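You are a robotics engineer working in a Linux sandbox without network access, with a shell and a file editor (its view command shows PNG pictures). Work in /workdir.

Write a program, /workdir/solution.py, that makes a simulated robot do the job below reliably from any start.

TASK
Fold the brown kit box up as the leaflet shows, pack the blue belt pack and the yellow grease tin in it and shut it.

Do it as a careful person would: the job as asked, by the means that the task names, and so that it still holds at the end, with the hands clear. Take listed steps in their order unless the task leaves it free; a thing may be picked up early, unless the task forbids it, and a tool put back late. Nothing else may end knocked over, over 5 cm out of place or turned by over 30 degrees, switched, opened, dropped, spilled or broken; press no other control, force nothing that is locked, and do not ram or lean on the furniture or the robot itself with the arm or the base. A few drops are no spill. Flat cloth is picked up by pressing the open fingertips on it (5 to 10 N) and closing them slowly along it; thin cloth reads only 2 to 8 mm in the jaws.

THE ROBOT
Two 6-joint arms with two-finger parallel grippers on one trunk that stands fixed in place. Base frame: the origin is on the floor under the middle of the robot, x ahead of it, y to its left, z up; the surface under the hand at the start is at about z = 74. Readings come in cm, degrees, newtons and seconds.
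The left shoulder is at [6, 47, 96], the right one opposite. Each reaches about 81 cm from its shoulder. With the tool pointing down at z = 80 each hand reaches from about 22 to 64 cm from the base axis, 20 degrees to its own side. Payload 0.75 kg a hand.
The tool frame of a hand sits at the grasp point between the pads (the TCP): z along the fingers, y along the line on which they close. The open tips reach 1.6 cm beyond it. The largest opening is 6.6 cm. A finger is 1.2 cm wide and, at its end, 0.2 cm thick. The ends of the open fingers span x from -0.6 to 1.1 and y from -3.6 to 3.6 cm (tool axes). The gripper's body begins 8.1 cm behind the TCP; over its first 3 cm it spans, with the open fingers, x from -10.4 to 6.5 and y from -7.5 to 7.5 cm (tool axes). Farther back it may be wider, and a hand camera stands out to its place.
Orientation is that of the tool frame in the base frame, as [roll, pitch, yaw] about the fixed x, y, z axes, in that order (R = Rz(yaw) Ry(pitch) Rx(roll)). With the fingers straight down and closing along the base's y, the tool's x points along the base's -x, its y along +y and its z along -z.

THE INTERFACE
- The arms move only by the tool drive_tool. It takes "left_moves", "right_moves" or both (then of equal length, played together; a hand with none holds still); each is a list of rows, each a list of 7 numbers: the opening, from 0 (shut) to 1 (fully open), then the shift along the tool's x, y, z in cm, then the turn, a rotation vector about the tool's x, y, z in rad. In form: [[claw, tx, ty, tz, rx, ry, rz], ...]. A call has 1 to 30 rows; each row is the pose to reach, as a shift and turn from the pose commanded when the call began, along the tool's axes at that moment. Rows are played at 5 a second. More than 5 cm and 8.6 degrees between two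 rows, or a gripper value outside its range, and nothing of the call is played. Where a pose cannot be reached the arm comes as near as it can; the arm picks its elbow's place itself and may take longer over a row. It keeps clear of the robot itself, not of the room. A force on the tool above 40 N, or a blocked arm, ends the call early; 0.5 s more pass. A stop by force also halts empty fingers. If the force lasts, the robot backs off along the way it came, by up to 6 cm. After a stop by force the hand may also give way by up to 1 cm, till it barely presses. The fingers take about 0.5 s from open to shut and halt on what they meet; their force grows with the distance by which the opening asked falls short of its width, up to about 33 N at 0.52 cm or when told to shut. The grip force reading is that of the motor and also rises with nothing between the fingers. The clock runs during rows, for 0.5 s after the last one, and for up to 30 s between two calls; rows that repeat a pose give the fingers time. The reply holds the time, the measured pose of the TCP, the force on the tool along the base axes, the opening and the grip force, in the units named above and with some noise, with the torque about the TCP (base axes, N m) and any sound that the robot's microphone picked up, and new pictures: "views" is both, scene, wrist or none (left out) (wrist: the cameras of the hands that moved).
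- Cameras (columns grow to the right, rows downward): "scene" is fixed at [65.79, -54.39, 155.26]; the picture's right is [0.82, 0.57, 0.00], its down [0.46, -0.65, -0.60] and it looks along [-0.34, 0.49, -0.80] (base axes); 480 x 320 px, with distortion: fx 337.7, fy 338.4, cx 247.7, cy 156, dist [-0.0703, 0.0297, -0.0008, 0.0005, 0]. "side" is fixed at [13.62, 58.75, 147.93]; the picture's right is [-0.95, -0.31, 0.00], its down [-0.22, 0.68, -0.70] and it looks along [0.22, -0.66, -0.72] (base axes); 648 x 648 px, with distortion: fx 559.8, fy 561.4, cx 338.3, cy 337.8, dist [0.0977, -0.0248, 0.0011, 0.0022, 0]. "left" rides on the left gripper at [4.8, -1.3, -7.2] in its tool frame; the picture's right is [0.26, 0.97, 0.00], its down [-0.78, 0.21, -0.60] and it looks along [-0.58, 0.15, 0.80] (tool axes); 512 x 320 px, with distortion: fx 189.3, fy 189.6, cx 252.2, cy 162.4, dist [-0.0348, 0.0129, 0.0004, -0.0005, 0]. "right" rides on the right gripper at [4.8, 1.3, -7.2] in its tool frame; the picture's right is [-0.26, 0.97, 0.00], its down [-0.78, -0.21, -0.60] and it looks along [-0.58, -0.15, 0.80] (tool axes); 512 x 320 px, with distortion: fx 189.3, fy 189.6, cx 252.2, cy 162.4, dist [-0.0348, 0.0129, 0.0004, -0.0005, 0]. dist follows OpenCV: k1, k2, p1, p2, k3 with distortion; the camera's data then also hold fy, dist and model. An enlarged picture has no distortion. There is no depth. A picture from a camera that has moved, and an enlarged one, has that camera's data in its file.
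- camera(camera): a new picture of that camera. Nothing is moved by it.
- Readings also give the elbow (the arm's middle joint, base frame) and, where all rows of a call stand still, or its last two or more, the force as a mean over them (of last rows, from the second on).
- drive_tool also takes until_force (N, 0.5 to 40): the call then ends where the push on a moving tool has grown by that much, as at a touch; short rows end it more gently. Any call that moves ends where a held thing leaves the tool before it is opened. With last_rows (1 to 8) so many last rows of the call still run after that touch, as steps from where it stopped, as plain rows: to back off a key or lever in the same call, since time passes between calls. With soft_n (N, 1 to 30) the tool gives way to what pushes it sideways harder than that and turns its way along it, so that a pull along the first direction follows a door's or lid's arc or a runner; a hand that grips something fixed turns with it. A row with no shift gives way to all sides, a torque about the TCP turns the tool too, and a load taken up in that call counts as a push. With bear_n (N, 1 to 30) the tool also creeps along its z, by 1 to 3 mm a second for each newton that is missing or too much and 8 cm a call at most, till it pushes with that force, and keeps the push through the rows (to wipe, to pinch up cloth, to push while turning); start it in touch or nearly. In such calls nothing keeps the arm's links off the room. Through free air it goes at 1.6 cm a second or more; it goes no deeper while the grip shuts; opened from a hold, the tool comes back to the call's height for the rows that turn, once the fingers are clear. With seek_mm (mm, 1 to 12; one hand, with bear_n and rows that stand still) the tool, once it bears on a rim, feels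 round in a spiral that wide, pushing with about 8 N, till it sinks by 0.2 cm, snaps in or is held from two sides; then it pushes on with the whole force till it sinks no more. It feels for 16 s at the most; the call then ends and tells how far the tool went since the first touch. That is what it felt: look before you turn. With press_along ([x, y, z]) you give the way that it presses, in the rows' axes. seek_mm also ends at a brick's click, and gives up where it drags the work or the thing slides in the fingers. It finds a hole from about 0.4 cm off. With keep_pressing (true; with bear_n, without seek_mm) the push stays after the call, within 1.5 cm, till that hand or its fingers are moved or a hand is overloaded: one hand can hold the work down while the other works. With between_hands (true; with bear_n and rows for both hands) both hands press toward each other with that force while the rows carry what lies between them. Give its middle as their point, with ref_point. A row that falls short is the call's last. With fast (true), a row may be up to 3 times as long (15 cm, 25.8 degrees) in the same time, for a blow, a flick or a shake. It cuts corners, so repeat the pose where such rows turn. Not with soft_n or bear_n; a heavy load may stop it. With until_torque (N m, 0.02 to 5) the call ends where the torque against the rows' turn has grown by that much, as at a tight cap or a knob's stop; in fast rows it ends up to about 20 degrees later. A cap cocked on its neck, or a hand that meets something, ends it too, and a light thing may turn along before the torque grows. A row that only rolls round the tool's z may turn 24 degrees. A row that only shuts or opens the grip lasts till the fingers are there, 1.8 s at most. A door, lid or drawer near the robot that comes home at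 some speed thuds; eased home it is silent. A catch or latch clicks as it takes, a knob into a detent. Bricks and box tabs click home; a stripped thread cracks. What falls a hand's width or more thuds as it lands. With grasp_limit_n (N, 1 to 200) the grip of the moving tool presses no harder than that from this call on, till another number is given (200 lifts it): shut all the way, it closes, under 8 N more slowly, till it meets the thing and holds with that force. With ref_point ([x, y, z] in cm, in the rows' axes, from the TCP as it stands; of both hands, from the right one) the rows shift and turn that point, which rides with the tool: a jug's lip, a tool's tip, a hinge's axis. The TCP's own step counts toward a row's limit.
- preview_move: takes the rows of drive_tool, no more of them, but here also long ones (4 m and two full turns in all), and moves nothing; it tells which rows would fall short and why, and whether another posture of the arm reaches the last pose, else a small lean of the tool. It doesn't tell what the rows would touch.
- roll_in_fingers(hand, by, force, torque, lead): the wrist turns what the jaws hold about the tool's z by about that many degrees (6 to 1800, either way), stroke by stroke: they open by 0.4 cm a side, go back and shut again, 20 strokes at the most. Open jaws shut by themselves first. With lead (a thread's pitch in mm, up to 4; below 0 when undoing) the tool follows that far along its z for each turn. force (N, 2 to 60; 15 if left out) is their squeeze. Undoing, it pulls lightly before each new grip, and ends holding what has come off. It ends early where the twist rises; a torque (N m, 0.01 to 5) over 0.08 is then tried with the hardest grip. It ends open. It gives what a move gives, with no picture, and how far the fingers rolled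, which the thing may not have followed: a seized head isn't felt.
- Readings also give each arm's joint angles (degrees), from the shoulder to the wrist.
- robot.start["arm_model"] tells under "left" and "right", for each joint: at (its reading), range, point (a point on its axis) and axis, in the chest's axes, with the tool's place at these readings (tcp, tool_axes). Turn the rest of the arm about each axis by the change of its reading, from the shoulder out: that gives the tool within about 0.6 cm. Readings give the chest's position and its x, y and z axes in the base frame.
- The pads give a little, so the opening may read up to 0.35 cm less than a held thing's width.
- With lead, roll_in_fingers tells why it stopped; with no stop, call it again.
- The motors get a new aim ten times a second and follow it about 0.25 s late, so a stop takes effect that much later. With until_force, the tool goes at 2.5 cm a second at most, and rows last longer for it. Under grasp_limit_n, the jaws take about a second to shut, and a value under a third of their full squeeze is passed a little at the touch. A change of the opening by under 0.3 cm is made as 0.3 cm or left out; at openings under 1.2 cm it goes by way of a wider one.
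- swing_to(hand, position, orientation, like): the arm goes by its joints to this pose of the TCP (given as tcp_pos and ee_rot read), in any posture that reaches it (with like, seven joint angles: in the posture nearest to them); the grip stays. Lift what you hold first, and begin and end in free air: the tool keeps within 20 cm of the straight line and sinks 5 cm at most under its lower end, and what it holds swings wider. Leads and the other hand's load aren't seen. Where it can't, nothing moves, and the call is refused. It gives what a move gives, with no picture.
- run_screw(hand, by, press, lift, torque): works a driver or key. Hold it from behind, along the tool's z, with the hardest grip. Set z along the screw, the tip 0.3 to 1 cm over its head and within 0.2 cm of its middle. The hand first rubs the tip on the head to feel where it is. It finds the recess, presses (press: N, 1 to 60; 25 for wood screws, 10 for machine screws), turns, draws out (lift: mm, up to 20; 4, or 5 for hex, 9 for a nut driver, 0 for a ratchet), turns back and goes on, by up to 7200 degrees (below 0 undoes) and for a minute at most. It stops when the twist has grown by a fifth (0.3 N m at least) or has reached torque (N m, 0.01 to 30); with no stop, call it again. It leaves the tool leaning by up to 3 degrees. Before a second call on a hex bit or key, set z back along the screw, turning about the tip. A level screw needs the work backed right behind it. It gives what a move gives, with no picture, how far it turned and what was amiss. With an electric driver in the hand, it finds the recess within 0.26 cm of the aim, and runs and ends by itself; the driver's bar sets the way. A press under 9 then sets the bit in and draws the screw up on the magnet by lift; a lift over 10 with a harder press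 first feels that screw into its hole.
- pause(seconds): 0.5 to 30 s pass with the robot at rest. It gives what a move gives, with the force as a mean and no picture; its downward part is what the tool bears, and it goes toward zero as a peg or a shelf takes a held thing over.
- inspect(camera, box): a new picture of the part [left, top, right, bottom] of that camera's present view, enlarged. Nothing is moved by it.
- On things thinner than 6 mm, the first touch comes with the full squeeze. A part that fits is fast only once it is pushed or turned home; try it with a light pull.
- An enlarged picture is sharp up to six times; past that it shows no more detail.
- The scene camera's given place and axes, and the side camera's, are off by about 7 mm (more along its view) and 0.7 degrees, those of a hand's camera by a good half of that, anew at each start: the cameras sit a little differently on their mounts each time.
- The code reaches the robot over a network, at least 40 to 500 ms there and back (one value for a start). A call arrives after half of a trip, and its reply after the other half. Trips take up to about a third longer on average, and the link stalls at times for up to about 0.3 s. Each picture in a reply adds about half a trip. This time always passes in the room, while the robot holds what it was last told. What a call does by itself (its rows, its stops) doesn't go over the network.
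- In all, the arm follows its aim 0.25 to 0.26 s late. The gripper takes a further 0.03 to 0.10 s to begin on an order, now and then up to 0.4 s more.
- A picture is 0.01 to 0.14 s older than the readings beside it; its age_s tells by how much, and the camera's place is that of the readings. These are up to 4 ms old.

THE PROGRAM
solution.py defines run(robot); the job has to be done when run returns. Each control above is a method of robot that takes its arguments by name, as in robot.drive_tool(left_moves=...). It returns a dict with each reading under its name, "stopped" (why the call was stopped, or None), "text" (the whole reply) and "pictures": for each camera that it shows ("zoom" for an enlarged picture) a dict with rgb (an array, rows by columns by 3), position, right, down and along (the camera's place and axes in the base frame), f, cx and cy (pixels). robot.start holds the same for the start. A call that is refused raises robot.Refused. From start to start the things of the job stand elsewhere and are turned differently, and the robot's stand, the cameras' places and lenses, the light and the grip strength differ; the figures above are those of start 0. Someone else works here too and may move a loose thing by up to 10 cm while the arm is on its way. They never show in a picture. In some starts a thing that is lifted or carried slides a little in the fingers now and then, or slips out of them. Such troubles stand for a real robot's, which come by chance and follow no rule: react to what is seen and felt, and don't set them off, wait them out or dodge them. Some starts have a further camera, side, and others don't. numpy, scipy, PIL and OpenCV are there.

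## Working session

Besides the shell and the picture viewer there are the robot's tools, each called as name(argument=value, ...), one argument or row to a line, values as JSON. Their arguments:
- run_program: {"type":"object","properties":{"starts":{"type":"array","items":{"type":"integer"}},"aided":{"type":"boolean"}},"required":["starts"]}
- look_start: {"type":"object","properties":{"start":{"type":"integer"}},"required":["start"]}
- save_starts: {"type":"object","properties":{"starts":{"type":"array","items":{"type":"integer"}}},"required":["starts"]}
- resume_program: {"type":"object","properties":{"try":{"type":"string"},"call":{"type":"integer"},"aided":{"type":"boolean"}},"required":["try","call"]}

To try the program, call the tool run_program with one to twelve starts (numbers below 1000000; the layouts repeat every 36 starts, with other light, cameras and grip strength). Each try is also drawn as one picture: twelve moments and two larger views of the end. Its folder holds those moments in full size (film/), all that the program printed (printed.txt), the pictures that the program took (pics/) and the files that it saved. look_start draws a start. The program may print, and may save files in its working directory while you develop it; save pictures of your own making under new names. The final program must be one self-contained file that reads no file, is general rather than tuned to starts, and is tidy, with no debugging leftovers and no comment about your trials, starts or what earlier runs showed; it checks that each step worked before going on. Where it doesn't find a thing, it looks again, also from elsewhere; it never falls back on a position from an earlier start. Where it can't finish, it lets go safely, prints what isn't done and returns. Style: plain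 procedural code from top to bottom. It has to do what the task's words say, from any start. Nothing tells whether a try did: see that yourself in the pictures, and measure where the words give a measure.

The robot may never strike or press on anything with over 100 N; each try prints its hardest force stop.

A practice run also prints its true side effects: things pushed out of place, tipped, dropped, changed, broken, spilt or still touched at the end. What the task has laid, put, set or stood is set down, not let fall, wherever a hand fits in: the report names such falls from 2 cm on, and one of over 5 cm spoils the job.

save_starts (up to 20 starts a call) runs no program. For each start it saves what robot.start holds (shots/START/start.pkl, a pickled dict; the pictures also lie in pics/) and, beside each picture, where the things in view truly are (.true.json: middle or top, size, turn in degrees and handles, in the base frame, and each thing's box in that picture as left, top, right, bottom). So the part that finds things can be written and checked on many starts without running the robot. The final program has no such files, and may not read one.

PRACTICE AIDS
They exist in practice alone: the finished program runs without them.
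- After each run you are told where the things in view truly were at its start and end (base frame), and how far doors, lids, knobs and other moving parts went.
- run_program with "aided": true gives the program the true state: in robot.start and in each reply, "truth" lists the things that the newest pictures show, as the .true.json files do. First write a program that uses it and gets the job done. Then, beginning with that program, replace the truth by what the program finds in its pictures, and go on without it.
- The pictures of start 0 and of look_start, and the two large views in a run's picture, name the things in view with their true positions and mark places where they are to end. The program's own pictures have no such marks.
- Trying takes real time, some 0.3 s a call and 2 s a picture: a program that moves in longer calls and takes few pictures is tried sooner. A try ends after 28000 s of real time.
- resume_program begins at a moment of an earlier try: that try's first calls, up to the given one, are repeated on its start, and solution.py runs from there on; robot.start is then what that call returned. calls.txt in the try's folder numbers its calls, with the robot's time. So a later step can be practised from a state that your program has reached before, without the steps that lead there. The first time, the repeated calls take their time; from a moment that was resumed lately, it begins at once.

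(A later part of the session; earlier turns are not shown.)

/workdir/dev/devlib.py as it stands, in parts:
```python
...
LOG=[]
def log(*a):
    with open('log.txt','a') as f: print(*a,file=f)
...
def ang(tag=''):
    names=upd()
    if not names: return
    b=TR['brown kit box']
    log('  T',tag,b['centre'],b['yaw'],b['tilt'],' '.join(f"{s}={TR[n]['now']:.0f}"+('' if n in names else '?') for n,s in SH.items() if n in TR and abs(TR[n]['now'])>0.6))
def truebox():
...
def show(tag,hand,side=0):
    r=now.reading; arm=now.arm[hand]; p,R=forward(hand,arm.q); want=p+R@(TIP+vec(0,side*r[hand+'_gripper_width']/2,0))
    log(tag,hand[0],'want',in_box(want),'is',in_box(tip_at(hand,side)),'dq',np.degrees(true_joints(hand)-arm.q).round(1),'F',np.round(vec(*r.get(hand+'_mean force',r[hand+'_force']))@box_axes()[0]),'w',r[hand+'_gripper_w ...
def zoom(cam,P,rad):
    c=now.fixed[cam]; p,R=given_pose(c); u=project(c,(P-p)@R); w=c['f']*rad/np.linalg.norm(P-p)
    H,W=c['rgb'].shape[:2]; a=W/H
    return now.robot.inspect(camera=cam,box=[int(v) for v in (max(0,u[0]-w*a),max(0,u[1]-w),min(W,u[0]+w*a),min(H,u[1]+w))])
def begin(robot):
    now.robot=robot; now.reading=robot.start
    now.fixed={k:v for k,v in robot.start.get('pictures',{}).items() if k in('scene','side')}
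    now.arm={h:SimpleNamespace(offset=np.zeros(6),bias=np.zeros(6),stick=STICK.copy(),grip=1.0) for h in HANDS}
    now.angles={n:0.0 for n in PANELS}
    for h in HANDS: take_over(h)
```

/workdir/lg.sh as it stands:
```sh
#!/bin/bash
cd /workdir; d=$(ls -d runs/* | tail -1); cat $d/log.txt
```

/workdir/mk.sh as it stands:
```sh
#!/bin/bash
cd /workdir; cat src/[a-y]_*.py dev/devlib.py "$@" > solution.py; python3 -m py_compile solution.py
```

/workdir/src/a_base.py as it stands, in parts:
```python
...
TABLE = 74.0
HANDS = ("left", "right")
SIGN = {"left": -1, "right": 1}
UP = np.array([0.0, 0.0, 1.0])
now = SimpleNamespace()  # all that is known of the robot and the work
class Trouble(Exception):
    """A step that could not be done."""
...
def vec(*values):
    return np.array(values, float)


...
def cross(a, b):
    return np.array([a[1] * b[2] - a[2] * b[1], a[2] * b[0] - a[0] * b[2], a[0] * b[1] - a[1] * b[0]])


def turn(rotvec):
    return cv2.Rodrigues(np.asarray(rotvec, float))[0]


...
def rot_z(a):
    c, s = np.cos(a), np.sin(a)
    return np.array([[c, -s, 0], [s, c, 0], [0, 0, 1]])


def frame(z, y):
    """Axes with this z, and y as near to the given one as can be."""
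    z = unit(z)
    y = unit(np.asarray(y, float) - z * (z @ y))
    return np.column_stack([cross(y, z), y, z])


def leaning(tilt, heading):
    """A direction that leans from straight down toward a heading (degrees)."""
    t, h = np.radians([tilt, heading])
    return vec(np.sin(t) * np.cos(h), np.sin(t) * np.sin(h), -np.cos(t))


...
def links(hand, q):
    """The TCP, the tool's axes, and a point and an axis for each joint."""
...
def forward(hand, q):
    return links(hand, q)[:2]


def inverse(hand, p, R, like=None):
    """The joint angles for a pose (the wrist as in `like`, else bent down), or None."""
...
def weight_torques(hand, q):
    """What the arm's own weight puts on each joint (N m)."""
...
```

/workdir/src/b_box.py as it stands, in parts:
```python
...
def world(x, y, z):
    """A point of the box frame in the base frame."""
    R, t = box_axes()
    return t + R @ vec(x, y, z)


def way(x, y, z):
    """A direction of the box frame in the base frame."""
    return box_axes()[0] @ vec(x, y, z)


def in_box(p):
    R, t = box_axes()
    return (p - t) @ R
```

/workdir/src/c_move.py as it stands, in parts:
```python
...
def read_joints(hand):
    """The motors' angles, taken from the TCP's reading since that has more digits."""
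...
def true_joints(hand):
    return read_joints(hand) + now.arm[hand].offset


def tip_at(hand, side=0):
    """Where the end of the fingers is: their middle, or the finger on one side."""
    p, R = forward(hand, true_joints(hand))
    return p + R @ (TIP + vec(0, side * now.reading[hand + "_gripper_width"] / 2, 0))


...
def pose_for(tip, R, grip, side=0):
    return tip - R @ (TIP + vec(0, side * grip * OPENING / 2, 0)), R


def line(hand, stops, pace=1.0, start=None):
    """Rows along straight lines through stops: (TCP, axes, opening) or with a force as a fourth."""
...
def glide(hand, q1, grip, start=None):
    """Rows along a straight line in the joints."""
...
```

```bash
cd /workdir; cat src/c_move.py src/d_see.py dev/devlib.py; ls dev/e*.py; cat $(ls -t dev/e*.py | head -1)
```

```text
# ---------------------------------------------------------------- moving the arms

STIFFNESS = vec(100, 265, 227, 78, 37, 10)  # N m per rad
SAG = np.radians([0, 0.145, 0.17, 0.6, 1.0, 1.0])  # rad per N m of the arm's weight
STICK = np.radians([0.22, 0.75, 0.42, 0.15, 0.11, 0.33])  # how far friction holds each joint back


def read_joints(hand):
    """The motors' angles, taken from the TCP's reading since that has more digits."""
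    r = now.reading
    rough = np.radians(np.delete(r[hand + "_joint angles"], 2))
    R = Rotation.from_euler("xyz", r[hand + "_ee_rot"], degrees=True).as_matrix()
    fine = inverse(hand, np.array(r[hand + "_tcp_pos"], float), R, rough)
    return fine if fine is not None and np.abs(fine - rough).max() < 0.005 else rough


def true_joints(hand):
    return read_joints(hand) + now.arm[hand].offset


def tip_at(hand, side=0):
    """Where the end of the fingers is: their middle, or the finger on one side."""
    p, R = forward(hand, true_joints(hand))
    return p + R @ (TIP + vec(0, side * now.reading[hand + "_gripper_width"] / 2, 0))


def take_over(hand):
    """Start following an arm from where it rests; a swing on the spot makes its commanded pose known."""
    arm = now.arm[hand]
    q = read_joints(hand)
    p, R = forward(hand, q - SAG * weight_torques(hand, q))
    now.reading = now.robot.swing_to(hand=hand, position=p.tolist(),
                                     orientation=Rotation.from_matrix(R).as_euler("xyz", degrees=True).tolist())
    arm.commanded = p, R
    arm.q = true_joints(hand)
    arm.drift = np.zeros(6)
    arm.push = np.zeros(3)


def step(q, grip, push=(0, 0, 0)):
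    """One row of a path: joint angles, the opening (0 to 1) and a force to exert."""
    return SimpleNamespace(q=q, grip=grip, push=np.asarray(push, float))


def pose_for(tip, R, grip, side=0):
    return tip - R @ (TIP + vec(0, side * grip * OPENING / 2, 0)), R


def line(hand, stops, pace=1.0, start=None):
    """Rows along straight lines through stops: (TCP, axes, opening) or with a force as a fourth."""
    arm = now.arm[hand]
    last = start or step(arm.q, arm.grip, arm.push)
    q, push = last.q, last.push
    p, R = forward(hand, q)
    path = []
    for p1, R1, grip, *force in stops:
        push1 = np.asarray(force[0], float) if force else np.zeros(3)
        swing = rotvec_of(R.T @ R1)
        n = int(max(np.linalg.norm(p1 - p) / pace, np.degrees(np.linalg.norm(swing)) / min(6, 5 * pace),
                    np.linalg.norm(push1 - push) / 4) - 1e-3) + 1
        for k in np.arange(1, n + 1) / n:
            q = inverse(hand, p + k * (p1 - p), R @ turn(k * swing), q)
            if q is None:
                raise Trouble("the %s hand can't reach" % hand)
            path.append(step(q, grip, push + k * (push1 - push)))
        p, R, push = p1, R1, push1
    return path


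def glide(hand, q1, grip, start=None):
    """Rows along a straight line in the joints."""
    q0 = start.q if start else now.arm[hand].q
    poses = [forward(hand, q0 + k * (q1 - q0)) for k in np.linspace(0, 1, 9)]
    far = max(np.linalg.norm(a[0] - b[0]) for a, b in zip(poses, poses[1:])) * 8
    wide = max(np.linalg.norm(rotvec_of(a[1].T @ b[1])) for a, b in zip(poses, poses[1:])) * 8
    n = int(max(far / 3.0, np.degrees(wide) / 6.5)) + 1
    return [step(q0 + k * (q1 - q0), grip) for k in np.arange(1, n + 1) / n]


def aims(hand, path):
    """The poses to command so that the soft, sticking joints follow a path."""
    arm = now.arm[hand]
    out, q, drift = [], arm.q, arm.drift
    for row in path:
        load = joint_torques(hand, row.q, row.push) / STIFFNESS
        drift = np.clip(drift + (row.q - q) / np.radians(0.1), -1, 1)
        q = row.q
        out.append((*forward(hand, q - arm.offset - SAG * weight_torques(hand, q) - arm.bias
                             + arm.stick * drift + load), drift))
    return out


def play(paths, rest=1, views="none", **options):
    """Play paths of one or both hands together; `rest` more rows let them settle."""
    count = max(len(path) for path in paths.values()) + rest
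    paths = {hand: path + path[-1:] * (count - len(path)) for hand, path in paths.items()}
    wanted = {hand: aims(hand, path) for hand, path in paths.items()}
    rows = []
    before = {hand: now.arm[hand].commanded for hand in paths}
    for i in range(count):
        shifts = {h: (wanted[h][i][0] - before[h][0], rotvec_of(before[h][1].T @ wanted[h][i][1])) for h in paths}
        n = int(max(max(np.linalg.norm(d) / 4.8, np.degrees(np.linalg.norm(w)) / 8.3) for d, w in shifts.values())) + 1
        for k in np.arange(1, n + 1) / n:
            rows.append((i, {h: (before[h][0] + k * d, before[h][1] @ turn(k * w)) for h, (d, w) in shifts.items()}))
        before = rows[-1][1]
    for first in range(0, len(rows), 30):
        part = rows[first:first + 30]
        moves = {}
        for hand, path in paths.items():
            p0, R0 = now.arm[hand].commanded
            moves[hand + "_moves"] = [[float(np.clip(path[i].grip, 0, 1)), *(R0.T @ (poses[hand][0] - p0)).tolist(),
                                       *rotvec_of(R0.T @ poses[hand][1]).tolist()] for i, poses in part]
        now.reading = now.robot.drive_tool(**moves, views=views if first + 30 >= len(rows) else "none", **options)
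        i, poses = part[-1]
        for hand, path in paths.items():
            arm = now.arm[hand]
            arm.commanded, arm.drift = poses[hand], wanted[hand][i][2]
            arm.q, arm.grip, arm.push = path[i].q, path[i].grip, path[i].push
        if now.reading["stopped"]:
            return False
    return True


def learn_friction(hand):
    """After a free move, take in how far each joint rests from its aim."""
    arm = now.arm[hand]
    miss = np.clip(true_joints(hand) - arm.q, -0.01, 0.01) * (np.abs(arm.drift) > 0.99)
    arm.bias += 0.25 * miss
    arm.stick = np.clip(arm.stick - 0.2 * miss * arm.drift, 0.3 * STICK, 1.8 * STICK)


# ---------------------------------------------------------------- seeing the box

def project(cam, points):
    """Pixels of points that are given in the camera's axes."""
    z = np.maximum(points[..., 2], 0.5)
    x, y = points[..., 0] / z, points[..., 1] / z
    if cam.get("dist") is not None:
        k1, k2, p1, p2, k3 = cam["dist"]
        r2 = np.minimum(x * x + y * y, 4)
        k = 1 + r2 * (k1 + r2 * (k2 + r2 * k3))
        x, y = x * k + 2 * p1 * x * y + p2 * (r2 + 2 * x * x), y * k + p1 * (r2 + 2 * y * y) + 2 * p2 * x * y
    return np.stack([cam["f"] * x + cam["cx"], cam.get("fy", cam["f"]) * y + cam["cy"]], -1)


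def given_pose(cam):
    return np.array(cam["position"], float), np.column_stack([cam["right"], cam["down"], cam["along"]])


def sample(image, pixels):
    return map_coordinates(image, [pixels[..., 1], pixels[..., 0]], order=1, mode="nearest")


def make_rim():
    """Points along the cut edges of the blank: their panel, place and outward normal."""
    slot = vec(3.27, -7.25, 3.27, -6.8, 6.95, -6.8, 6.95, -7.25).reshape(4, 2)
    loops = [(name, panel.outline) for name, panel in PANELS.items()]
    loops += [("floor", slot), ("floor", (slot * (-1, 1))[::-1])]
    rim = []
    for index, (name, loop) in enumerate(loops):
        for a, b in zip(loop, np.roll(loop, -1, 0)):
            length = np.linalg.norm(b - a)
            along = (b - a) / length
            out = vec(along[1], -along[0])
            for t in np.arange(0.3, length - 0.2, 0.45):
                p = a + along * t
                beyond = tuple(map(float, p + 0.1 * out))
                joined = index < len(PANELS) and any(
                    cv2.pointPolygonTest(other.outline.astype(np.float32), beyond, False) >= 0
                    for key, other in PANELS.items() if key != name)
                tab = name == "inner" and out[1] < -0.9 and 3.3 < abs(p[0]) < 6.9
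                if not joined and not (tab and not 3.7 < abs(p[0]) < 6.5):
                    rim.append((list(PANELS).index(name), [*(p + 0.3 * tab * out), CARD / 2], [*out, 0]))
    return [np.array(column) for column in zip(*rim)]


RIM_PANEL, RIM_POINT, RIM_OUT = make_rim()


import pickle, time
np.set_printoptions(precision=2, suppress=True, linewidth=200)
LOG=[]
def log(*a):
    with open('log.txt','a') as f: print(*a,file=f)
TR={}
KEY={'left side':('side',-1),'right side':('side',1),'left front ear':('ear',-1,-1),'right front ear':('ear',1,-1),'left back ear':('ear',-1,1),'right back ear':('ear',1,1),'front wall':'front','wall top':'top','inner wall':'inner','back wall':'back','lid':'lid','left lid wing':('wing',-1),'right lid wing':('wing',1),'lid flap':'flap'}
SH={'left side':'LS','right side':'RS','left front ear':'LF','right front ear':'RF','left back ear':'LB','right back ear':'RB','front wall':'FW','wall top':'WT','inner wall':'IW','back wall':'BW','lid':'LID','left lid wing':'LW','right lid wing':'RW','lid flap':'FL'}
def upd(r=None):
    r=r or now.reading
    for t in r.get('truth',[]): TR[t['name'].replace('brown kit box ','')]=t
    return [t['name'].replace('brown kit box ','') for t in r.get('truth',[])]
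def ang(tag=''):
    names=upd()
    if not names: return
    b=TR['brown kit box']
    log('  T',tag,b['centre'],b['yaw'],b['tilt'],' '.join(f"{s}={TR[n]['now']:.0f}"+('' if n in names else '?') for n,s in SH.items() if n in TR and abs(TR[n]['now'])>0.6))
def truebox():
    upd(); b=TR['brown kit box']; c=vec(*b['centre'][:2]); yaw=np.radians(b['yaw'])
    num=0;den=0
    pl=placements({KEY[n]:TR[n]['now'] if n in TR else 0 for n in KEY})
    for n in ('left side','right side','front wall','back wall','lid','inner wall'):
        if n in upd():
            R,t=pl[KEY[n]]; m=rot_z(yaw)@(R@PANELS[KEY[n]].pivot+t); d=vec(*TR[n]['pivot'][:2])-c
            num+=m[0]*d[1]-m[1]*d[0]; den+=m[:2]@m[:2]
    return vec(*c,yaw+(num/den if den>150 else 0))
def show(tag,hand,side=0):
    r=now.reading; arm=now.arm[hand]; p,R=forward(hand,arm.q); want=p+R@(TIP+vec(0,side*r[hand+'_gripper_width']/2,0))
    log(tag,hand[0],'want',in_box(want),'is',in_box(tip_at(hand,side)),'dq',np.degrees(true_joints(hand)-arm.q).round(1),'F',np.round(vec(*r.get(hand+'_mean force',r[hand+'_force']))@box_axes()[0]),'w',r[hand+'_gripper_width'],r['stopped'] or '')
def zoom(cam,P,rad):
    c=now.fixed[cam]; p,R=given_pose(c); u=project(c,(P-p)@R); w=c['f']*rad/np.linalg.norm(P-p)
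    H,W=c['rgb'].shape[:2]; a=W/H
    return now.robot.inspect(camera=cam,box=[int(v) for v in (max(0,u[0]-w*a),max(0,u[1]-w),min(W,u[0]+w*a),min(H,u[1]+w))])
def begin(robot):
    now.robot=robot; now.reading=robot.start
    now.fixed={k:v for k,v in robot.start.get('pictures',{}).items() if k in('scene','side')}
    now.arm={h:SimpleNamespace(offset=np.zeros(6),bias=np.zeros(6),stick=STICK.copy(),grip=1.0) for h in HANDS}
    now.angles={n:0.0 for n in PANELS}
    for h in HANDS: take_over(h)
dev/e1.py
dev/e2.py
dev/e3.py
dev/e4.py
dev/e5.py
dev/e6.py
def run(robot):
    begin(robot); now.box=truebox(); rng=np.random.default_rng(3); data=[]
    home={h:inverse(h,vec(30,-38*SIGN[h],103),frame(-UP,vec(0,1,0))) for h in HANDS}
    play({h:glide(h,home[h],1) for h in HANDS})
    for h in HANDS:
        s=SIGN[h]; i=0
        while i<22:
            p=world(rng.uniform(-8,10),rng.uniform(-8,12),rng.uniform(5,14))
            R=frame(leaning(rng.uniform(0,50),s*rng.uniform(0,150)),vec(0,1,0))@rot_z(rng.uniform(-1.8,1.8))
            q=inverse(h,p,R)
            if q is None or (q<Q_LOW+.1).any() or (q>Q_HIGH-.06).any() or q[4]<.35 or abs(q[3])>1.3 or p[0]-10*R[0,2]<29: continue
            i+=1
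            q0=now.arm[h].q.copy()
            up=inverse(h,p+UP*2,R)
            path=glide(h,up,1); path+=line(h,[(p,R,1)],start=path[-1]) if i%2 else glide(h,q,1,start=path[-1])
            play({h:path},views='wrist'); show(i,h); learn_friction(h)
            data.append((h,read_joints(h),now.arm[h].drift.copy(),now.reading['pictures'][h]))
        log(np.degrees(now.arm[h].bias),np.degrees(now.arm[h].stick))
        play({h:glide(h,home[h],1)})
    pickle.dump((now.box,data),open('data.pkl','wb'))
```

View /workdir/start0/pics/000_scene.png

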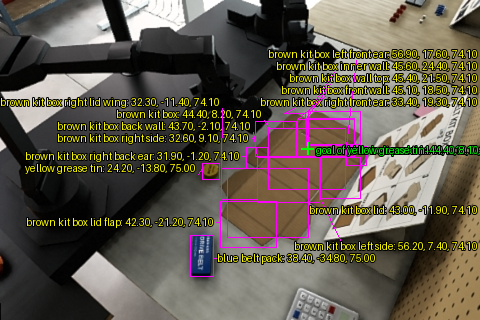

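```bash
cd /workdir; ls v; ls shots/25 shots/25/pics; python3 - <<'E'
import json
d=json.load(open('shots/25/pics/000_scene.true.json'))
print(json.dumps(d)[:6000])
E
```

```text
a.png
b.png
c.png
cal.pkl
shots/25:
pics
start.pkl

shots/25/pics:
000_left.json
000_left.png
000_left.true.json
000_right.json
000_right.png
000_right.true.json
000_scene.json
000_scene.png
000_scene.true.json
000_side.json
000_side.png
000_side.true.json
{"time_s": 0.0, "things": [{"name": "brown kit box", "centre": [39.1, 0.1, 74.1], "size": [18.3, 15.3, 0.3], "yaw": 5.0, "tilt": 0, "foot_top_z": [74.0, 74.3], "box": [213, 162, 294, 211]}, {"name": "blue belt pack", "centre": [40.2, -23.3, 75.0], "size": [10.0, 4.8, 2.0], "yaw": -13.0, "tilt": 0, "foot_top_z": [74.0, 76.0], "box": [217, 131, 249, 144]}, {"name": "brown kit box inside", "top": [39.1, 0.2, 74.3], "size": [15.6, 11.6], "yaw": 5.0}, {"name": "yellow grease tin", "centre": [42.7, -32.7, 75.0], "size": [4.7, 4.7, 2.0], "yaw": 32.0, "tilt": 0, "foot_top_z": [74.0, 76.0], "box": [216, 119, 229, 130]}, {"name": "brown kit box back wall", "centre": [38.2, 10.3, 74.1], "moves": "turns", "axis": [1.0, 0.09, 0.0], "pivot": [38.4, 7.7, 74.1], "now": -0.0, "shut_open": [90.0, 0.0], "box": [226, 196, 301, 226]}, {"name": "brown kit box left side", "centre": [27.4, -1.0, 74.1], "moves": "turns", "axis": [-0.09, 1.0, 0.0], "pivot": [30.0, -0.8, 74.1], "now": 0.0, "shut_open": [90.0, 0.0], "box": [274, 160, 311, 196]}, {"name": "brown kit box left back ear", "centre": [26.4, 9.2, 74.1], "handles": [[27.3, 11.5, 74.1]], "moves": "turns", "axis": [1.0, 0.09, 0.0], "pivot": [26.6, 6.3, 74.1], "now": 0.0, "shut_open": [90.0, 0.0], "box": [294, 191, 317, 211]}, {"name": "brown kit box front wall", "centre": [40.1, -10.2, 74.1], "moves": "turns", "axis":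 [-1.0, -0.09, 0.0], "pivot": [39.8, -7.6, 74.1], "now": -0.0, "shut_open": [90.0, 0.0], "box": [209, 153, 273, 173]}, {"name": "brown kit box lid", "centre": [37.3, 20.1, 74.1], "moves": "turns", "axis": [1.0, 0.09, 0.0], "pivot": [37.9, 13.0, 74.1], "now": 0.0, "shut_open": [90.0, 0.0], "box": [232, 210, 327, 276]}, {"name": "brown kit box right side", "centre": [50.9, 1.2, 74.1], "moves": "turns", "axis": [0.09, -1.0, 0.0], "pivot": [48.2, 0.9, 74.1], "now": 0.0, "shut_open": [90.0, 0.0], "box": [195, 174, 225, 215]}, {"name": "brown kit box right back ear", "centre": [49.9, 11.4, 74.1], "handles": [[49.3, 13.6, 74.1]], "moves": "turns", "axis": [1.0, 0.09, 0.0], "pivot": [50.3, 8.5, 74.1], "now": 0.0, "shut_open": [90.0, 0.0], "box": [205, 210, 230, 231]}, {"name": "brown kit box left front ear", "centre": [28.3, -11.2, 74.1], "handles": [[29.6, -13.4, 74.1]], "moves": "turns", "axis": [-1.0, -0.09, 0.0], "pivot": [28.0, -8.3, 74.1], "now": -0.0, "shut_open": [90.0, 0.0], "box": [268, 150, 289, 163]}, {"name": "brown kit box left lid wing", "centre": [26.5, 19.4, 74.1], "handles": [[24.8, 20.5, 74.1]], "moves": "turns", "axis": [-0.09, 1.0, 0.0], "pivot": [28.6, 19.3, 74.1], "now": 0.0, "shut_open": [90.0, 0.0], "box": [301, 211, 339, 253]}, {"name": "brown kit box wall top", "centre": [40.4, -13.2, 74.1], "moves": "turns", "axis": [-1.0, -0.09, 0.0], "pivot": [40.3, -12.8, 74.1], "now": -0.0, "shut_open": [90.0, 0.0], "box": [210, 152, 266, 163]}, {"name": "brown kit box inner wall", "centre": [40.6, -16.1, 74.1], "handles": [[40.8, -17.9, 74.1]], "moves": "turns", "axis": [-1.0, -0.09, 0.0], "pivot": [40.4, -13.5, 74.1], "now": -0.0, "shut_open": [90.0, 0.0], "box": [208, 143, 266, 161]}, {"name": "brown kit box right lid wing", "centre": [47.9, 21.4, 74.1], "handles":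 [[49.5, 22.8, 74.1]], "moves": "turns", "axis": [0.09, -1.0, 0.0], "pivot": [45.9, 20.9, 74.1], "now": 0.0, "shut_open": [90.0, 0.0], "box": [219, 227, 249, 273]}]}
```

```bash
cd /workdir; for d in runs/*; do echo $d $(ls $d/pics | wc -l); done; ls runs/003_start2/pics runs/004_start3/pics | head -60; cat dev/mont.py; cat dev/e5.py
```

```text
runs/003_start2 20
runs/004_start3 26
runs/005_start4 20
runs/006_start23 20
runs/007_start8 104
runs/008_start23 20
runs/009_start25 96
runs/003_start2/pics:
000_left.json
000_left.png
000_right.json
000_right.png
000_scene.json
000_scene.png
000_side.json
000_side.png
001_zoom.json
001_zoom.png
002_zoom.json
002_zoom.png
003_zoom.json
003_zoom.png
004_zoom.json
004_zoom.png
005_zoom.json
005_zoom.png
006_scene.json
006_scene.png

runs/004_start3/pics:
000_left.json
000_left.png
000_right.json
000_right.png
000_scene.json
000_scene.png
000_side.json
000_side.png
004_zoom.json
004_zoom.png
005_zoom.json
005_zoom.png
006_right.json
006_right.png
008_zoom.json
008_zoom.png
009_zoom.json
009_zoom.png
010_right.json
010_right.png
013_zoom.json
013_zoom.png
014_zoom.json
014_zoom.png
015_right.json
015_right.png
import sys,glob,cv2,numpy as np,os
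# mont.py run pattern cols width [from to]
run=sys.argv[1]
if run=='last': run=sorted(glob.glob('runs/*'))[-1]
else: run=glob.glob(f'runs/{run}*')[0]
fs=sorted(glob.glob(f'{run}/{sys.argv[2]}')); n=int(sys.argv[3]); W=int(sys.argv[4])
if len(sys.argv)>5: fs=fs[int(sys.argv[5]):int(sys.argv[6])]
ims=[]
H=None
for f in fs:
    im=cv2.imread(f); H=H or int(W*im.shape[0]/im.shape[1]); k=min(W/im.shape[1],H/im.shape[0])
    im=cv2.resize(im,None,fx=k,fy=k,interpolation=cv2.INTER_AREA)[:H,:W]; o=np.zeros((H,W,3),np.uint8); o[:im.shape[0],:im.shape[1]]=im
    o=(255*(o/255)**0.75).astype(np.uint8)
    cv2.putText(o,os.path.basename(f)[:-4],(3,14),0,0.5,(0,255,255),1); ims.append(o)
while len(ims)%n: ims.append(ims[0]*0)
cv2.imwrite('v/a.png',np.vstack([np.hstack(ims[i:i+n]) for i in range(0,len(ims),n)]))
def swing(h,p,R,**kw):
    r=S['robot'].swing_to(hand=h,position=[float(v) for v in p],orientation=[float(v) for v in Rot.from_matrix(R).as_euler('xyz',degrees=True)],**kw); S['r']=r
    S[h]['p'],S[h]['R']=p,R; return r
def run(robot):
    init(robot); boxframe()
    D=frame([0,0,-1],[0,1,0])
    swing('left',A(35,60,103),D); swing('right',A(30,-50,103),D)
    for P,r in ((W(0,6,0),28),(W(0,-9,0),15),(W(0,21,0),15),(W(8,-13,0),8),(W(8,13,0),8),(W(8,25,0),8)):
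        zoom('side',P,r)
```

```bash
cd /workdir; python3 dev/mont.py 003 'pics/*zoom.png' 3 520
```

```text
(no output)
```

View /workdir/v/a.png

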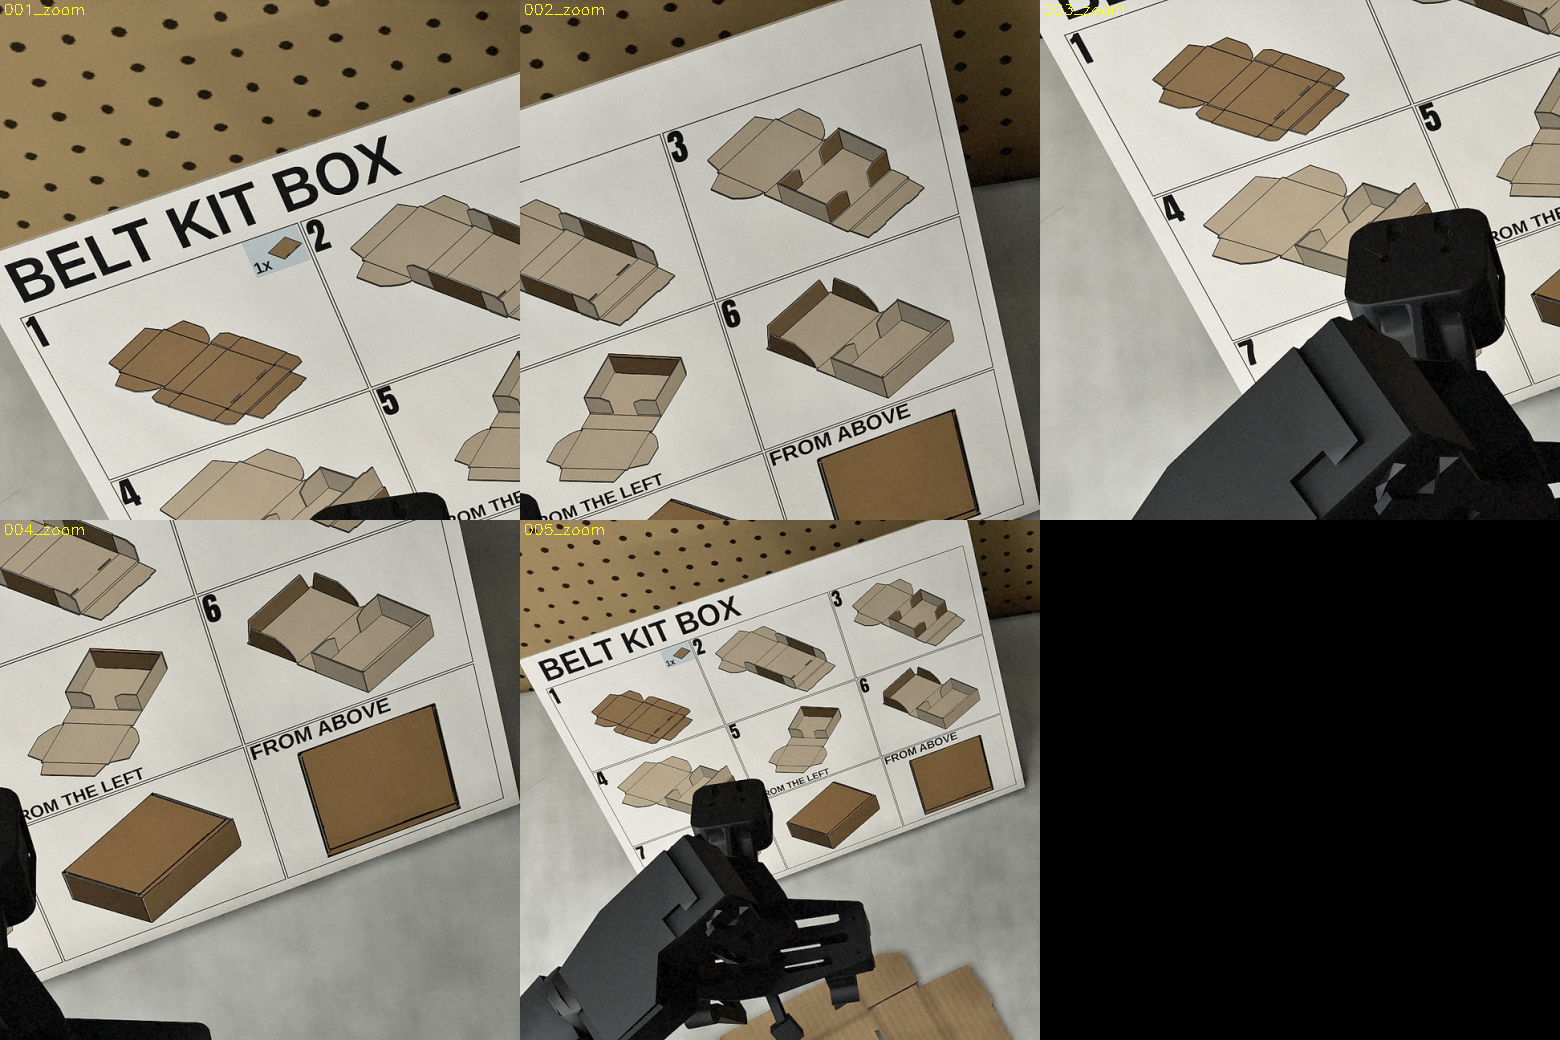

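```bash
cd /workdir; cat >> dev/devlib.py <<'E'
OFF={25:{'left':[0.9,0.37,-0.49,-3.18,0.51,3.35],'right':[0.58,-0.19,0.13,0.29,-1.25,1.31]},8:{'left':[-1.32,-0.23,-0.34,3.13,1.46,-1.07],'right':[-0.34,-0.45,0.73,1.23,-1.01,-3.72]}}
def cheat(s):
    for h in HANDS:
        now.arm[h].offset=np.radians(OFF[s][h]); now.arm[h].q=true_joints(h)
_play=play
def play(paths,**kw):
    ok=_play(paths,**kw); r=now.reading
    for h in paths:
        a=now.arm[h]; q=read_joints(h)
        LOG.append(dict(h=h,t=r['time'],cmd=inverse(h,*a.commanded,q),q=q,F=r[h+'_force'],T=r[h+'_ft_torque'],mean=r.get(h+'_mean force'),drift=a.drift.copy(),push=a.push.copy(),want=a.q-a.offset))
    if not ok: log('STOPPED',r['stopped'],r['text'][:300])
    return ok
def dump(): pickle.dump(LOG,open('data.pkl','wb'))
def spot(tip,R,grip,side=0,force=(0,0,0)):
    return (*pose_for(world(*tip),R,grip,side),grip,way(*force))
def BR(z,y): return frame(way(*z),way(*y))
def rotY(deg): return turn(way(0,np.radians(deg),0))
def rotX(deg): return turn(way(np.radians(deg),0,0))
def goto(h,st,up=6):
    a=now.arm[h]; p,R=forward(h,a.q); path=[]
    if p[2]<TABLE+up+1: path=line(h,[(p+UP*(TABLE+up+1.6-p[2]),R,a.grip)],1.5)
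    q=inverse(h,vec(st[0][0],st[0][1],max(st[0][2],TABLE+up+1.6)),st[1])
    if q is None: raise Trouble('no ik')
    path+=glide(h,q,st[2],start=path[-1] if path else None)
    path+=line(h,[st],1.0,start=path[-1]); 
    log('goto',h,np.degrees(path[-1].q).round())
    return play({h:path})
def home(*hs):
    for h in hs:
        goto(h,(vec(30,-38*SIGN[h],100),frame(-UP,vec(0,1,0)),1))
def mv(h,*st,pace=1.0,tag=None,side=0,**kw):
    ok=play({h:line(h,st,pace)},**kw)
    if tag is not None: show(tag,h,side); ang()
    return ok
E
cat > dev/e7.py <<'E'
def run(robot):
    begin(robot); cheat(25); now.box=truebox(); log(now.box)
    try: exp()
    finally: dump()
def exp():
    home('left','right')
    RL=frame(leaning(35,-60),vec(1,0.577,0))
    goto('left',spot((3,3,1.5),RL,1))
    for f in (0,5,10,15): mv('left',spot((3,3,.3),RL,1,force=(0,0,-f)),tag='hold')
    beta=10
    R=rotY(beta)@BR((0,1,-1),(-1,0,0)); s=-1
    goto('right',spot((15.6,-5,1.5),R,1,s))
    mv('right',spot((15.6,-5,0.4),R,1,s,(0,0,-3)),tag='down',side=s)
    mv('right',spot((14.5,-5,0.4),R,1,s,(-4,0,-2)),tag='in',side=s)
    mv('right',spot((14.5,-5,0.4),R,1,s,(-9,0,-1)),tag='in',side=s)
    zoom('scene',world(10,-3,3),10)
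    for a in (5,10,15,20,30,40,50):
        c,sn=np.cos(np.radians(a)),np.sin(np.radians(a)); f=9 if a<=20 else 3
        mv('right',spot((9.15+5.35*c,-5,0.4+5.35*sn),R,1,s,(-f,0,2)),tag=a,side=s,rest=0)
    zoom('scene',world(10,-3,3),10)
    mv('right',spot((16,-5,4),R,1,s),tag='off',side=s)
    zoom('scene',world(10,-3,3),10)
E
./mk.sh dev/e7.py
```

```text
(no output)
```

run_program(
  starts=[25],
  aided=true,
)

```text
start 25: the program ran to its end; ended at 33 s after 24 calls; force stops 0; side effects: kit box is still touched; picture: runs/010_start25/film.png
truly, at the start (base frame, cm): brown kit box middle [39.1, 0.1, 74.1], turned 5.0 degrees; blue belt pack middle [40.2, -23.3, 75.0], turned -13.0 degrees; brown kit box inside top [39.1, 0.2, 74.3], turned 5.0 degrees; yellow grease tin middle [42.7, -32.7, 75.0], turned 32.0 degrees; brown kit box back wall middle [38.2, 10.3, 74.1], turned to -0.0 degrees (shut 90.0, open 0.0); brown kit box left side middle [27.4, -1.0, 74.1], turned to 0.0 degrees (shut 90.0, open 0.0); brown kit box left back ear middle [26.4, 9.2, 74.1], turned to 0.0 degrees (shut 90.0, open 0.0); brown kit box front wall middle [40.1, -10.2, 74.1], turned to -0.0 degrees (shut 90.0, open 0.0); brown kit box lid middle [37.3, 20.1, 74.1], turned to 0.0 degrees (shut 90.0, open 0.0); brown kit box right side middle [50.9, 1.2, 74.1], turned to 0.0 degrees (shut 90.0, open 0.0); brown kit box right back ear middle [49.9, 11.4, 74.1], turned to 0.0 degrees (shut 90.0, open 0.0); brown kit box left front ear middle [28.3, -11.2, 74.1], turned to -0.0 degrees (shut 90.0, open 0.0); brown kit box left lid wing middle [26.5, 19.4, 74.1], turned to 0.0 degrees (shut 90.0, open 0.0); brown kit box wall top middle [40.4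, -13.2, 74.1], turned to -0.0 degrees (shut 90.0, open 0.0); brown kit box inner wall middle [40.6, -16.1, 74.1], turned to -0.0 degrees (shut 90.0, open 0.0); brown kit box right lid wing middle [47.9, 21.4, 74.1], turned to 0.0 degrees (shut 90.0, open 0.0)
truly, at the end (base frame, cm): brown kit box middle [38.7, -0.3, 74.1], turned 4.0 degrees; blue belt pack middle [40.2, -23.3, 75.0], turned -13.0 degrees; brown kit box inside top [38.7, -0.1, 74.3], turned 4.0 degrees; yellow grease tin middle [42.7, -32.7, 75.0], turned 32.0 degrees; brown kit box back wall middle [38.1, 10.0, 74.2], turned to 0.2 degrees (shut 90.0, open 0.0); brown kit box right front ear middle [51.1, -9.8, 74.2], turned to 0.0 degrees (shut 90.0, open 0.0); brown kit box right side middle [50.5, 0.4, 74.2], turned to 0.6 degrees (shut 90.0, open 0.0); brown kit box right back ear middle [49.9, 10.7, 74.2], turned to 0.1 degrees (shut 90.0, open 0.0); brown kit box front wall middle [39.4, -10.6, 74.2], turned to 0.1 degrees (shut 90.0, open 0.0); brown kit box left side middle [26.9, -1.0, 74.2], turned to 0.1 degrees (shut 90.0, open 0.0); brown kit box left back ear middle [26.3, 9.2, 74.2], turned to 0.1 degrees (shut 90.0, open 0.0); brown kit box wall top middle [39.5, -13.6, 74.2], turned to -0.0 degrees (shut 90.0, open 0.0); brown kit box lid middle [37.5, 19.8, 74.2], turned to -0.2 degrees (shut 90.0, open 0.0); brown kit box inner wall middle [39.7, -16.5, 74.2], turned to -0.0 degrees (shut 90.0, open 0.0); brown kit box right lid wing middle [48.2, 20.8, 74.2], turned to 0.0 degrees (shut 90.0, open 0.0); leaflet middle [72.5, 0.3, 87.3], turned -87.0 degrees
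truly, parts that move: brown kit box back wall turns from 90 (shut) to 0 (open) degrees: -0 at the start, -0 to 0.2 on the way, 0.2 at the end; brown kit box left side turns from 90 (shut) to 0 (open) degrees: 0 at the start, 0 to 0.1 on the way, 0.1 at the end; brown kit box left back ear turns from 90 (shut) to 0 (open) degrees: 0 at the start, 0 to 0.1 on the way, 0.1 at the end; brown kit box front wall turns from 90 (shut) to 0 (open) degrees: -0 at the start, -0 to 0.1 on the way, 0.1 at the end; brown kit box lid turns from 90 (shut) to 0 (open) degrees: 0 at the start, -0.2 to 0 on the way, -0.2 at the end; brown kit box right side turns from 90 (shut) to 0 (open) degrees: 0 at the start, 0 to 15.1 on the way, 0.6 at the end; brown kit box right back ear turns from 90 (shut) to 0 (open) degrees: 0 at the start, 0 to 0.1 on the way, 0.1 at the end; brown kit box left front ear turns from 90 (shut) to 0 (open) degrees: -0 at the start, -0 to -0 on the way, -0 at the end
```

```bash
cd /workdir; ./lg.sh; python3 dev/mont.py last 'pics/*zoom.png' 3 500
```

```text
[39.1   0.1   0.09]
goto left [ 21. -18. 120.   0.  78.  21.]
goto right [ 21. -18. 120.  -0.  78.  21.]
goto left [ 48.  40.  97.  37.  11. -47.]
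hold l want [3.  3.  0.3] is [3.23 2.62 0.86] dq [ 0.  -0.3 -0.4  0.8 -0.2 -0.7] F [-4.  6.  8.] w 6.59 
  T  [39.3, -0.2, 74.1] 5.0 0 
hold l want [3.  3.  0.3] is [3.25 2.59 0.82] dq [ 0.1 -0.2 -0.8 -2.3  0.1  2.4] F [-3.  4. 10.] w 6.59 
  T  [39.3, -0.2, 74.1] 5.0 0 
hold l want [3.  3.  0.3] is [3.26 2.58 0.81] dq [ 0.  -0.2 -0.6  0.3  0.1 -0.2] F [ 1.  1. 13.] w 6.59 
  T  [39.3, -0.2, 74.1] 5.0 0 
hold l want [3.  3.  0.3] is [3.25 2.59 0.8 ] dq [ 0.  -0.1 -0.8 -1.3  0.2  1.4] F [ 1.  0. 15.] w 6.59 
  T  [39.3, -0.2, 74.1] 5.0 0 
goto right [ 30.  66.  47.  50.  64. -83.]
down r want [15.57 -5.    0.41] is [15.69 -5.08  0.55] dq [-0.2 -0.1 -0.   0.1  0.1 -0.4] F [-11.  -6.   8.] w 6.53 
  T  [39.3, -0.2, 74.1] 5.0 0 
in r want [14.5 -5.   0.4] is [14.76 -5.38  0.56] dq [-0.5 -0.1 -0.   0.1  0.3 -0.2] F [16.  4. -3.] w 6.59 
  T  [39.3, -0.2, 74.1] 5.0 0 
in r want [14.5 -5.   0.4] is [14.41 -5.58  0.57] dq [-0.7 -0.3  0.4  0.   1.3 -0.4] F [13.  1. -3.] w 6.59 
  T  [39.0, -0.2, 74.1] 4.0 0 
5 r want [14.47 -5.    0.87] is [14.31 -5.61  1.05] dq [-0.7 -0.2  0.2 -0.1  1.7 -0.2] F [17.  2. -6.] w 6.59 
  T  [38.9, -0.2, 74.1] 4.0 0 RS=6
10 r want [14.41 -5.    1.33] is [14.21 -5.64  1.44] dq [-0.7 -0.2  0.3 -0.   1.6 -0.4] F [17.  3. -5.] w 6.59 
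  T  [38.9, -0.2, 74.1] 4.0 0 RS=10
15 r want [14.31 -5.    1.79] is [14.12 -5.69  1.7 ] dq [-0.8 -0.   0.3  0.1  1.6 -0.5] F [18.  3. -5.] w 6.59 
  T  [38.9, -0.3, 74.1] 4.0 0 RS=13
20 r want [14.17 -5.    2.23] is [13.89 -5.77  1.98] dq [-0.8  0.1  0.4 -0.   1.7 -0.4] F [17.  2. -6.] w 6.59 
  T  [38.7, -0.3, 74.1] 4.0 0 RS=15
30 r want [13.78 -5.    3.08] is [12.44 -3.85  2.96] dq [ 1.3  0.2 -0.3 -0.   1.3  0.2] F [ 7.  4. -4.] w 6.59 
  T  [38.7, -0.3, 74.1] 4.0 0 
40 r want [13.24 -5.    3.84] is [12.16 -4.06  3.87] dq [ 1.  -0.1  0.4  0.4  0.7 -0.5] F [10.  5. -4.] w 6.59 
  T  [38.7, -0.3, 74.1] 4.0 0 
50 r want [12.58 -5.    4.5 ] is [11.68 -4.33  4.55] dq [ 0.7 -0.1  0.4  0.4  0.8 -0.5] F [10.  4. -3.] w 6.59 
  T  [38.7, -0.3, 74.1] 4.0 0 
off r want [16. -5.  4.] is [16.13 -4.93  4.14] dq [-0.1  0.5 -1.2 -0.1  0.7  0.6] F [-8. -5.  2.] w 6.59 
  T  [38.7, -0.3, 74.1] 4.0 0 
```

View /workdir/v/a.png

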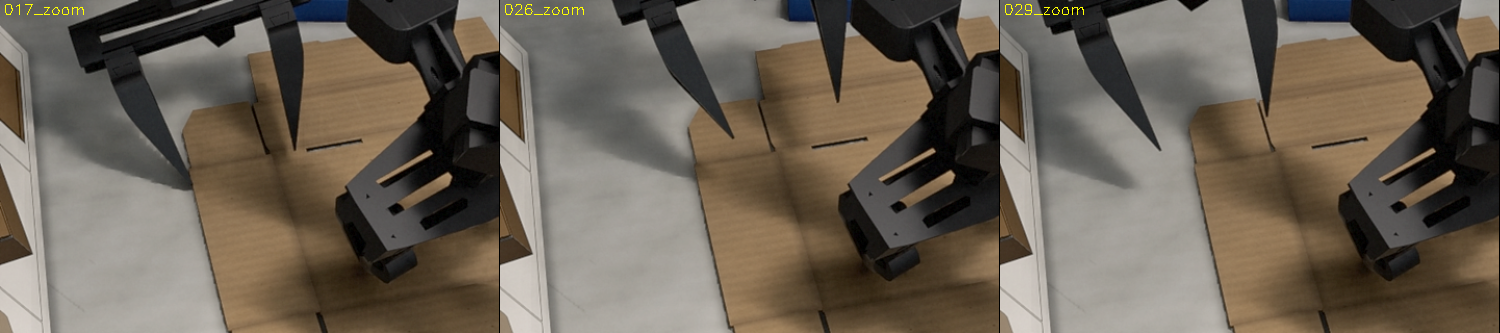

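```bash
cd /workdir; cat > dev/t10.py <<'E'
import sys,pickle,glob
exec(open('src/a_base.py').read())
np.set_printoptions(precision=2, suppress=True, linewidth=200)
D=[]
for r in sys.argv[1:]: D+=pickle.load(open(glob.glob(f'runs/{r}*/data.pkl')[0],'rb'))
E=[];T=[];G=[]
for d in D:
    if d['cmd'] is None: continue
    p,R,pts,ax=links(d['h'],d['q'])
    tau=-(np.cross(ax,p-pts)@np.array(d['F'])/100+ax@np.array(d['T']))
    E.append(d['cmd']-d['q']);T.append(tau);G.append(weight_torques(d['h'],d['q']))
    if len(D)<40: print(d['h'][0],np.degrees(E[-1]),tau,G[-1])
E,T,G=map(np.array,(E,T,G))
for j in range(6):
    A=np.c_[T[:,j],-G[:,j]]
    c=np.linalg.lstsq(A,E[:,j],rcond=None)[0]
    print(j,'k',1/c[0],'sag deg/Nm',np.degrees(c[1]),'res deg',np.degrees(np.std(A@c-E[:,j])),np.degrees(np.std(E[:,j])))
E
python3 dev/t10.py 010
```

```text
l [-0.54 -1.    0.1   0.26 -0.24 -0.45] [ 0.06  0.41  1.82 -0.06  0.82 -0.07] [ 0.    2.94  3.8  -0.01  0.09  0.  ]
r [-0.37 -0.71 -0.28 -0.05  0.03 -0.49] [-0.12  0.07  1.49 -0.2   0.82 -0.06] [ 0.    2.95  3.78  0.03  0.07 -0.  ]
l [ 0.22 -0.44 -0.96 -0.33 -0.19  0.12] [-0.11  1.11 -0.6   0.01 -0.4  -0.01] [ 0.    8.22  3.07 -0.07  0.31 -0.  ]
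l [ 0.18 -0.15 -0.56 -0.61 -0.22  0.37] [-0.37  2.94 -0.29 -0.03 -0.59 -0.01] [ 0.    8.29  3.05 -0.07  0.28 -0.  ]
l [ 0.09  0.34  0.23  2.42  0.03 -2.77] [-0.35  4.91  1.5  -0.2   0.03 -0.08] [ 0.    8.31  3.06 -0.07  0.3  -0.  ]
l [ 0.21  0.92  0.52 -0.28  0.67 -0.14] [ 0.81  7.35  4.1  -0.36  1.15 -0.18] [ 0.    8.31  3.05 -0.07  0.28 -0.  ]
l [ 0.17  1.52  1.04  1.27  1.12 -1.69] [ 0.32  8.9   5.2  -0.29  1.33 -0.02] [ 0.    8.31  3.05 -0.07  0.29 -0.  ]
r [ 0.35 -0.71 -0.94  0.44 -0.1  -0.48] [-1.19  0.14 -1.58  0.25 -2.02 -0.01] [ 0.   10.12  3.65 -0.5  -0.07  0.01]
r [ 0.37 -0.25 -0.75  0.06 -0.22  0.01] [-0.76  2.17 -0.9  -0.01 -2.33 -0.05] [ 0.   10.13  3.63 -0.5  -0.08  0.01]
r [ 1.59 -1.67  0.26  0.13  0.94 -0.13] [ 3.89  1.77  3.79 -0.33  3.35  0.07] [ 0.    9.98  3.55 -0.49 -0.1   0.01]
r [ 2.89 -1.38  0.12  0.25  1.63  0.22] [ 4.52  1.26  3.02 -0.05  3.2   0.05] [ 0.    9.95  3.53 -0.49 -0.11  0.02]
r [ 2.93 -1.86  0.08  0.48  1.51  0.68] [ 5.3  -0.09  2.97  0.34  3.98  0.1 ] [ 0.    9.94  3.54 -0.5  -0.11  0.02]
r [ 2.94 -1.86 -0.09  0.3   1.63  0.83] [4.93 0.38 3.32 0.2  3.94 0.19] [ 0.    9.92  3.54 -0.5  -0.11  0.02]
r [ 3.   -2.07 -0.05  0.21  1.66  0.96] [5.55 0.48 3.55 0.18 4.18 0.12] [ 0.    9.9   3.54 -0.5  -0.11  0.02]
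r [ 3.03 -2.17 -0.12  0.3   1.51  0.8 ] [ 5.25 -0.26  2.98  0.32  3.91  0.09] [ 0.    9.87  3.53 -0.5  -0.11  0.02]
r [-0.39 -2.57  0.1   0.51 -0.25 -0.1 ] [ 1.01 -1.08  0.96  0.01  1.59  0.07] [ 0.    9.83  3.55 -0.49 -0.1   0.02]
r [-0.12 -2.2  -0.51  0.2   0.34  0.17] [ 1.23 -0.57  1.82 -0.25  2.12 -0.05] [ 0.    9.72  3.53 -0.49 -0.11  0.02]
r [ 0.18 -2.17 -0.49  0.24  0.26  0.2 ] [ 1.59 -0.27  1.86 -0.2   1.97 -0.05] [ 0.    9.61  3.51 -0.49 -0.11  0.02]
r [-0.17 -1.21  0.16  0.24 -0.53 -0.26] [-0.53 -0.4  -1.53  0.32 -1.68  0.08] [ 0.   10.17  3.73 -0.52 -0.04  0.01]
0 k 109.29571475123659 sag deg/Nm 0.0 res deg 0.5080951535458867 1.3176081843996936
1 k 163.4887594263694 sag deg/Nm 0.17613993957855625 res deg 0.4739599042206729 1.1108886291985625
2 k 317.830924458443 sag deg/Nm 0.12412923512927695 res deg 0.3374269742796222 0.49111736204718676
3 k -95.36841572394772 sag deg/Nm 0.6809436874506398 res deg 0.6346114715109363 0.6206586663565458
4 k 167.27881303193612 sag deg/Nm -0.2633015428652146 res deg 0.3935592885367353 0.765907522434991
5 k 11.652256215301025 sag deg/Nm -0.3570580512802721 res deg 0.7363923303468999 0.8610804985122241
```

```bash
cd /workdir; cat >> dev/devlib.py <<'E'
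def best(h,p,R):
    c=[]
    for k in (0,np.pi):
        Rk=R@rot_z(k); q=inverse(h,p,Rk)
        if q is not None: c.append((abs(q[5]),Rk))
    return min(c,key=lambda t:t[0])[1]
def hold(h,x,y,f=15):
    R=best(h,world(x,y,1),frame(leaning(10,60*SIGN[h]),way(0,1,0)))
    goto(h,spot((x,y,1.5),R,1)); mv(h,spot((x,y,.4),R,1,force=(0,0,-f)),tag='hold')
E
cat > dev/e8.py <<'E'
def run(robot):
    begin(robot); cheat(25); now.box=truebox(); log(now.box)
    try: exp()
    finally: dump()
def wedge(h,e,out,beta,skew=0):
    e=vec(*e,0); o=vec(*out,0); b=np.radians(beta); al=cross(UP,o)
    n=np.sin(b)*UP-np.cos(b)*o; z=-np.sin(b)*o-np.cos(b)*UP
    z=np.cos(np.radians(skew))*z+np.sin(np.radians(skew))*al
    R=best(h,world(*e),BR(z,n)); s=-np.sign(R[:,1]@way(*n))
    log('wedge',e,beta,skew)
    goto(h,spot(e+o*1.2+UP*1.2,R,1,s))
    mv(h,spot(e+o*1.2+UP*0.1,R,1,s,(0,0,-4)),tag='down',side=s)
    for d in (0.2,-0.4,-1.0,-1.6,-2.2):
        mv(h,spot(e+o*d+UP*0.1,R,1,s,(0,0,-4)),tag=d,side=s,rest=0)
    zoom('scene',world(*e),7); now.robot.camera(camera=h)
    p,R=forward(h,true_joints(h)); t=in_box(tip_at(h,s))
    for dz in (0.5,1,1.5,2.5):
        mv(h,spot(e-o*(2.2+dz*.3)+UP*dz,R,1,s),tag=('up',dz),side=s,rest=0)
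    mv(h,spot(e+o*1.5+UP*3,R,1,s),tag='off',side=s)
    now.box=truebox()
def exp():
    home('left','right')
    hold('left',3,4,18)
    wedge('right',(11.8,-13.25),(0,-1),50)
    wedge('right',(0,-18.85),(0,-1),35)
    wedge('right',(-11.8,-13.25),(0,-1),55,-20)
E
./mk.sh dev/e8.py
```

```text
(no output)
```

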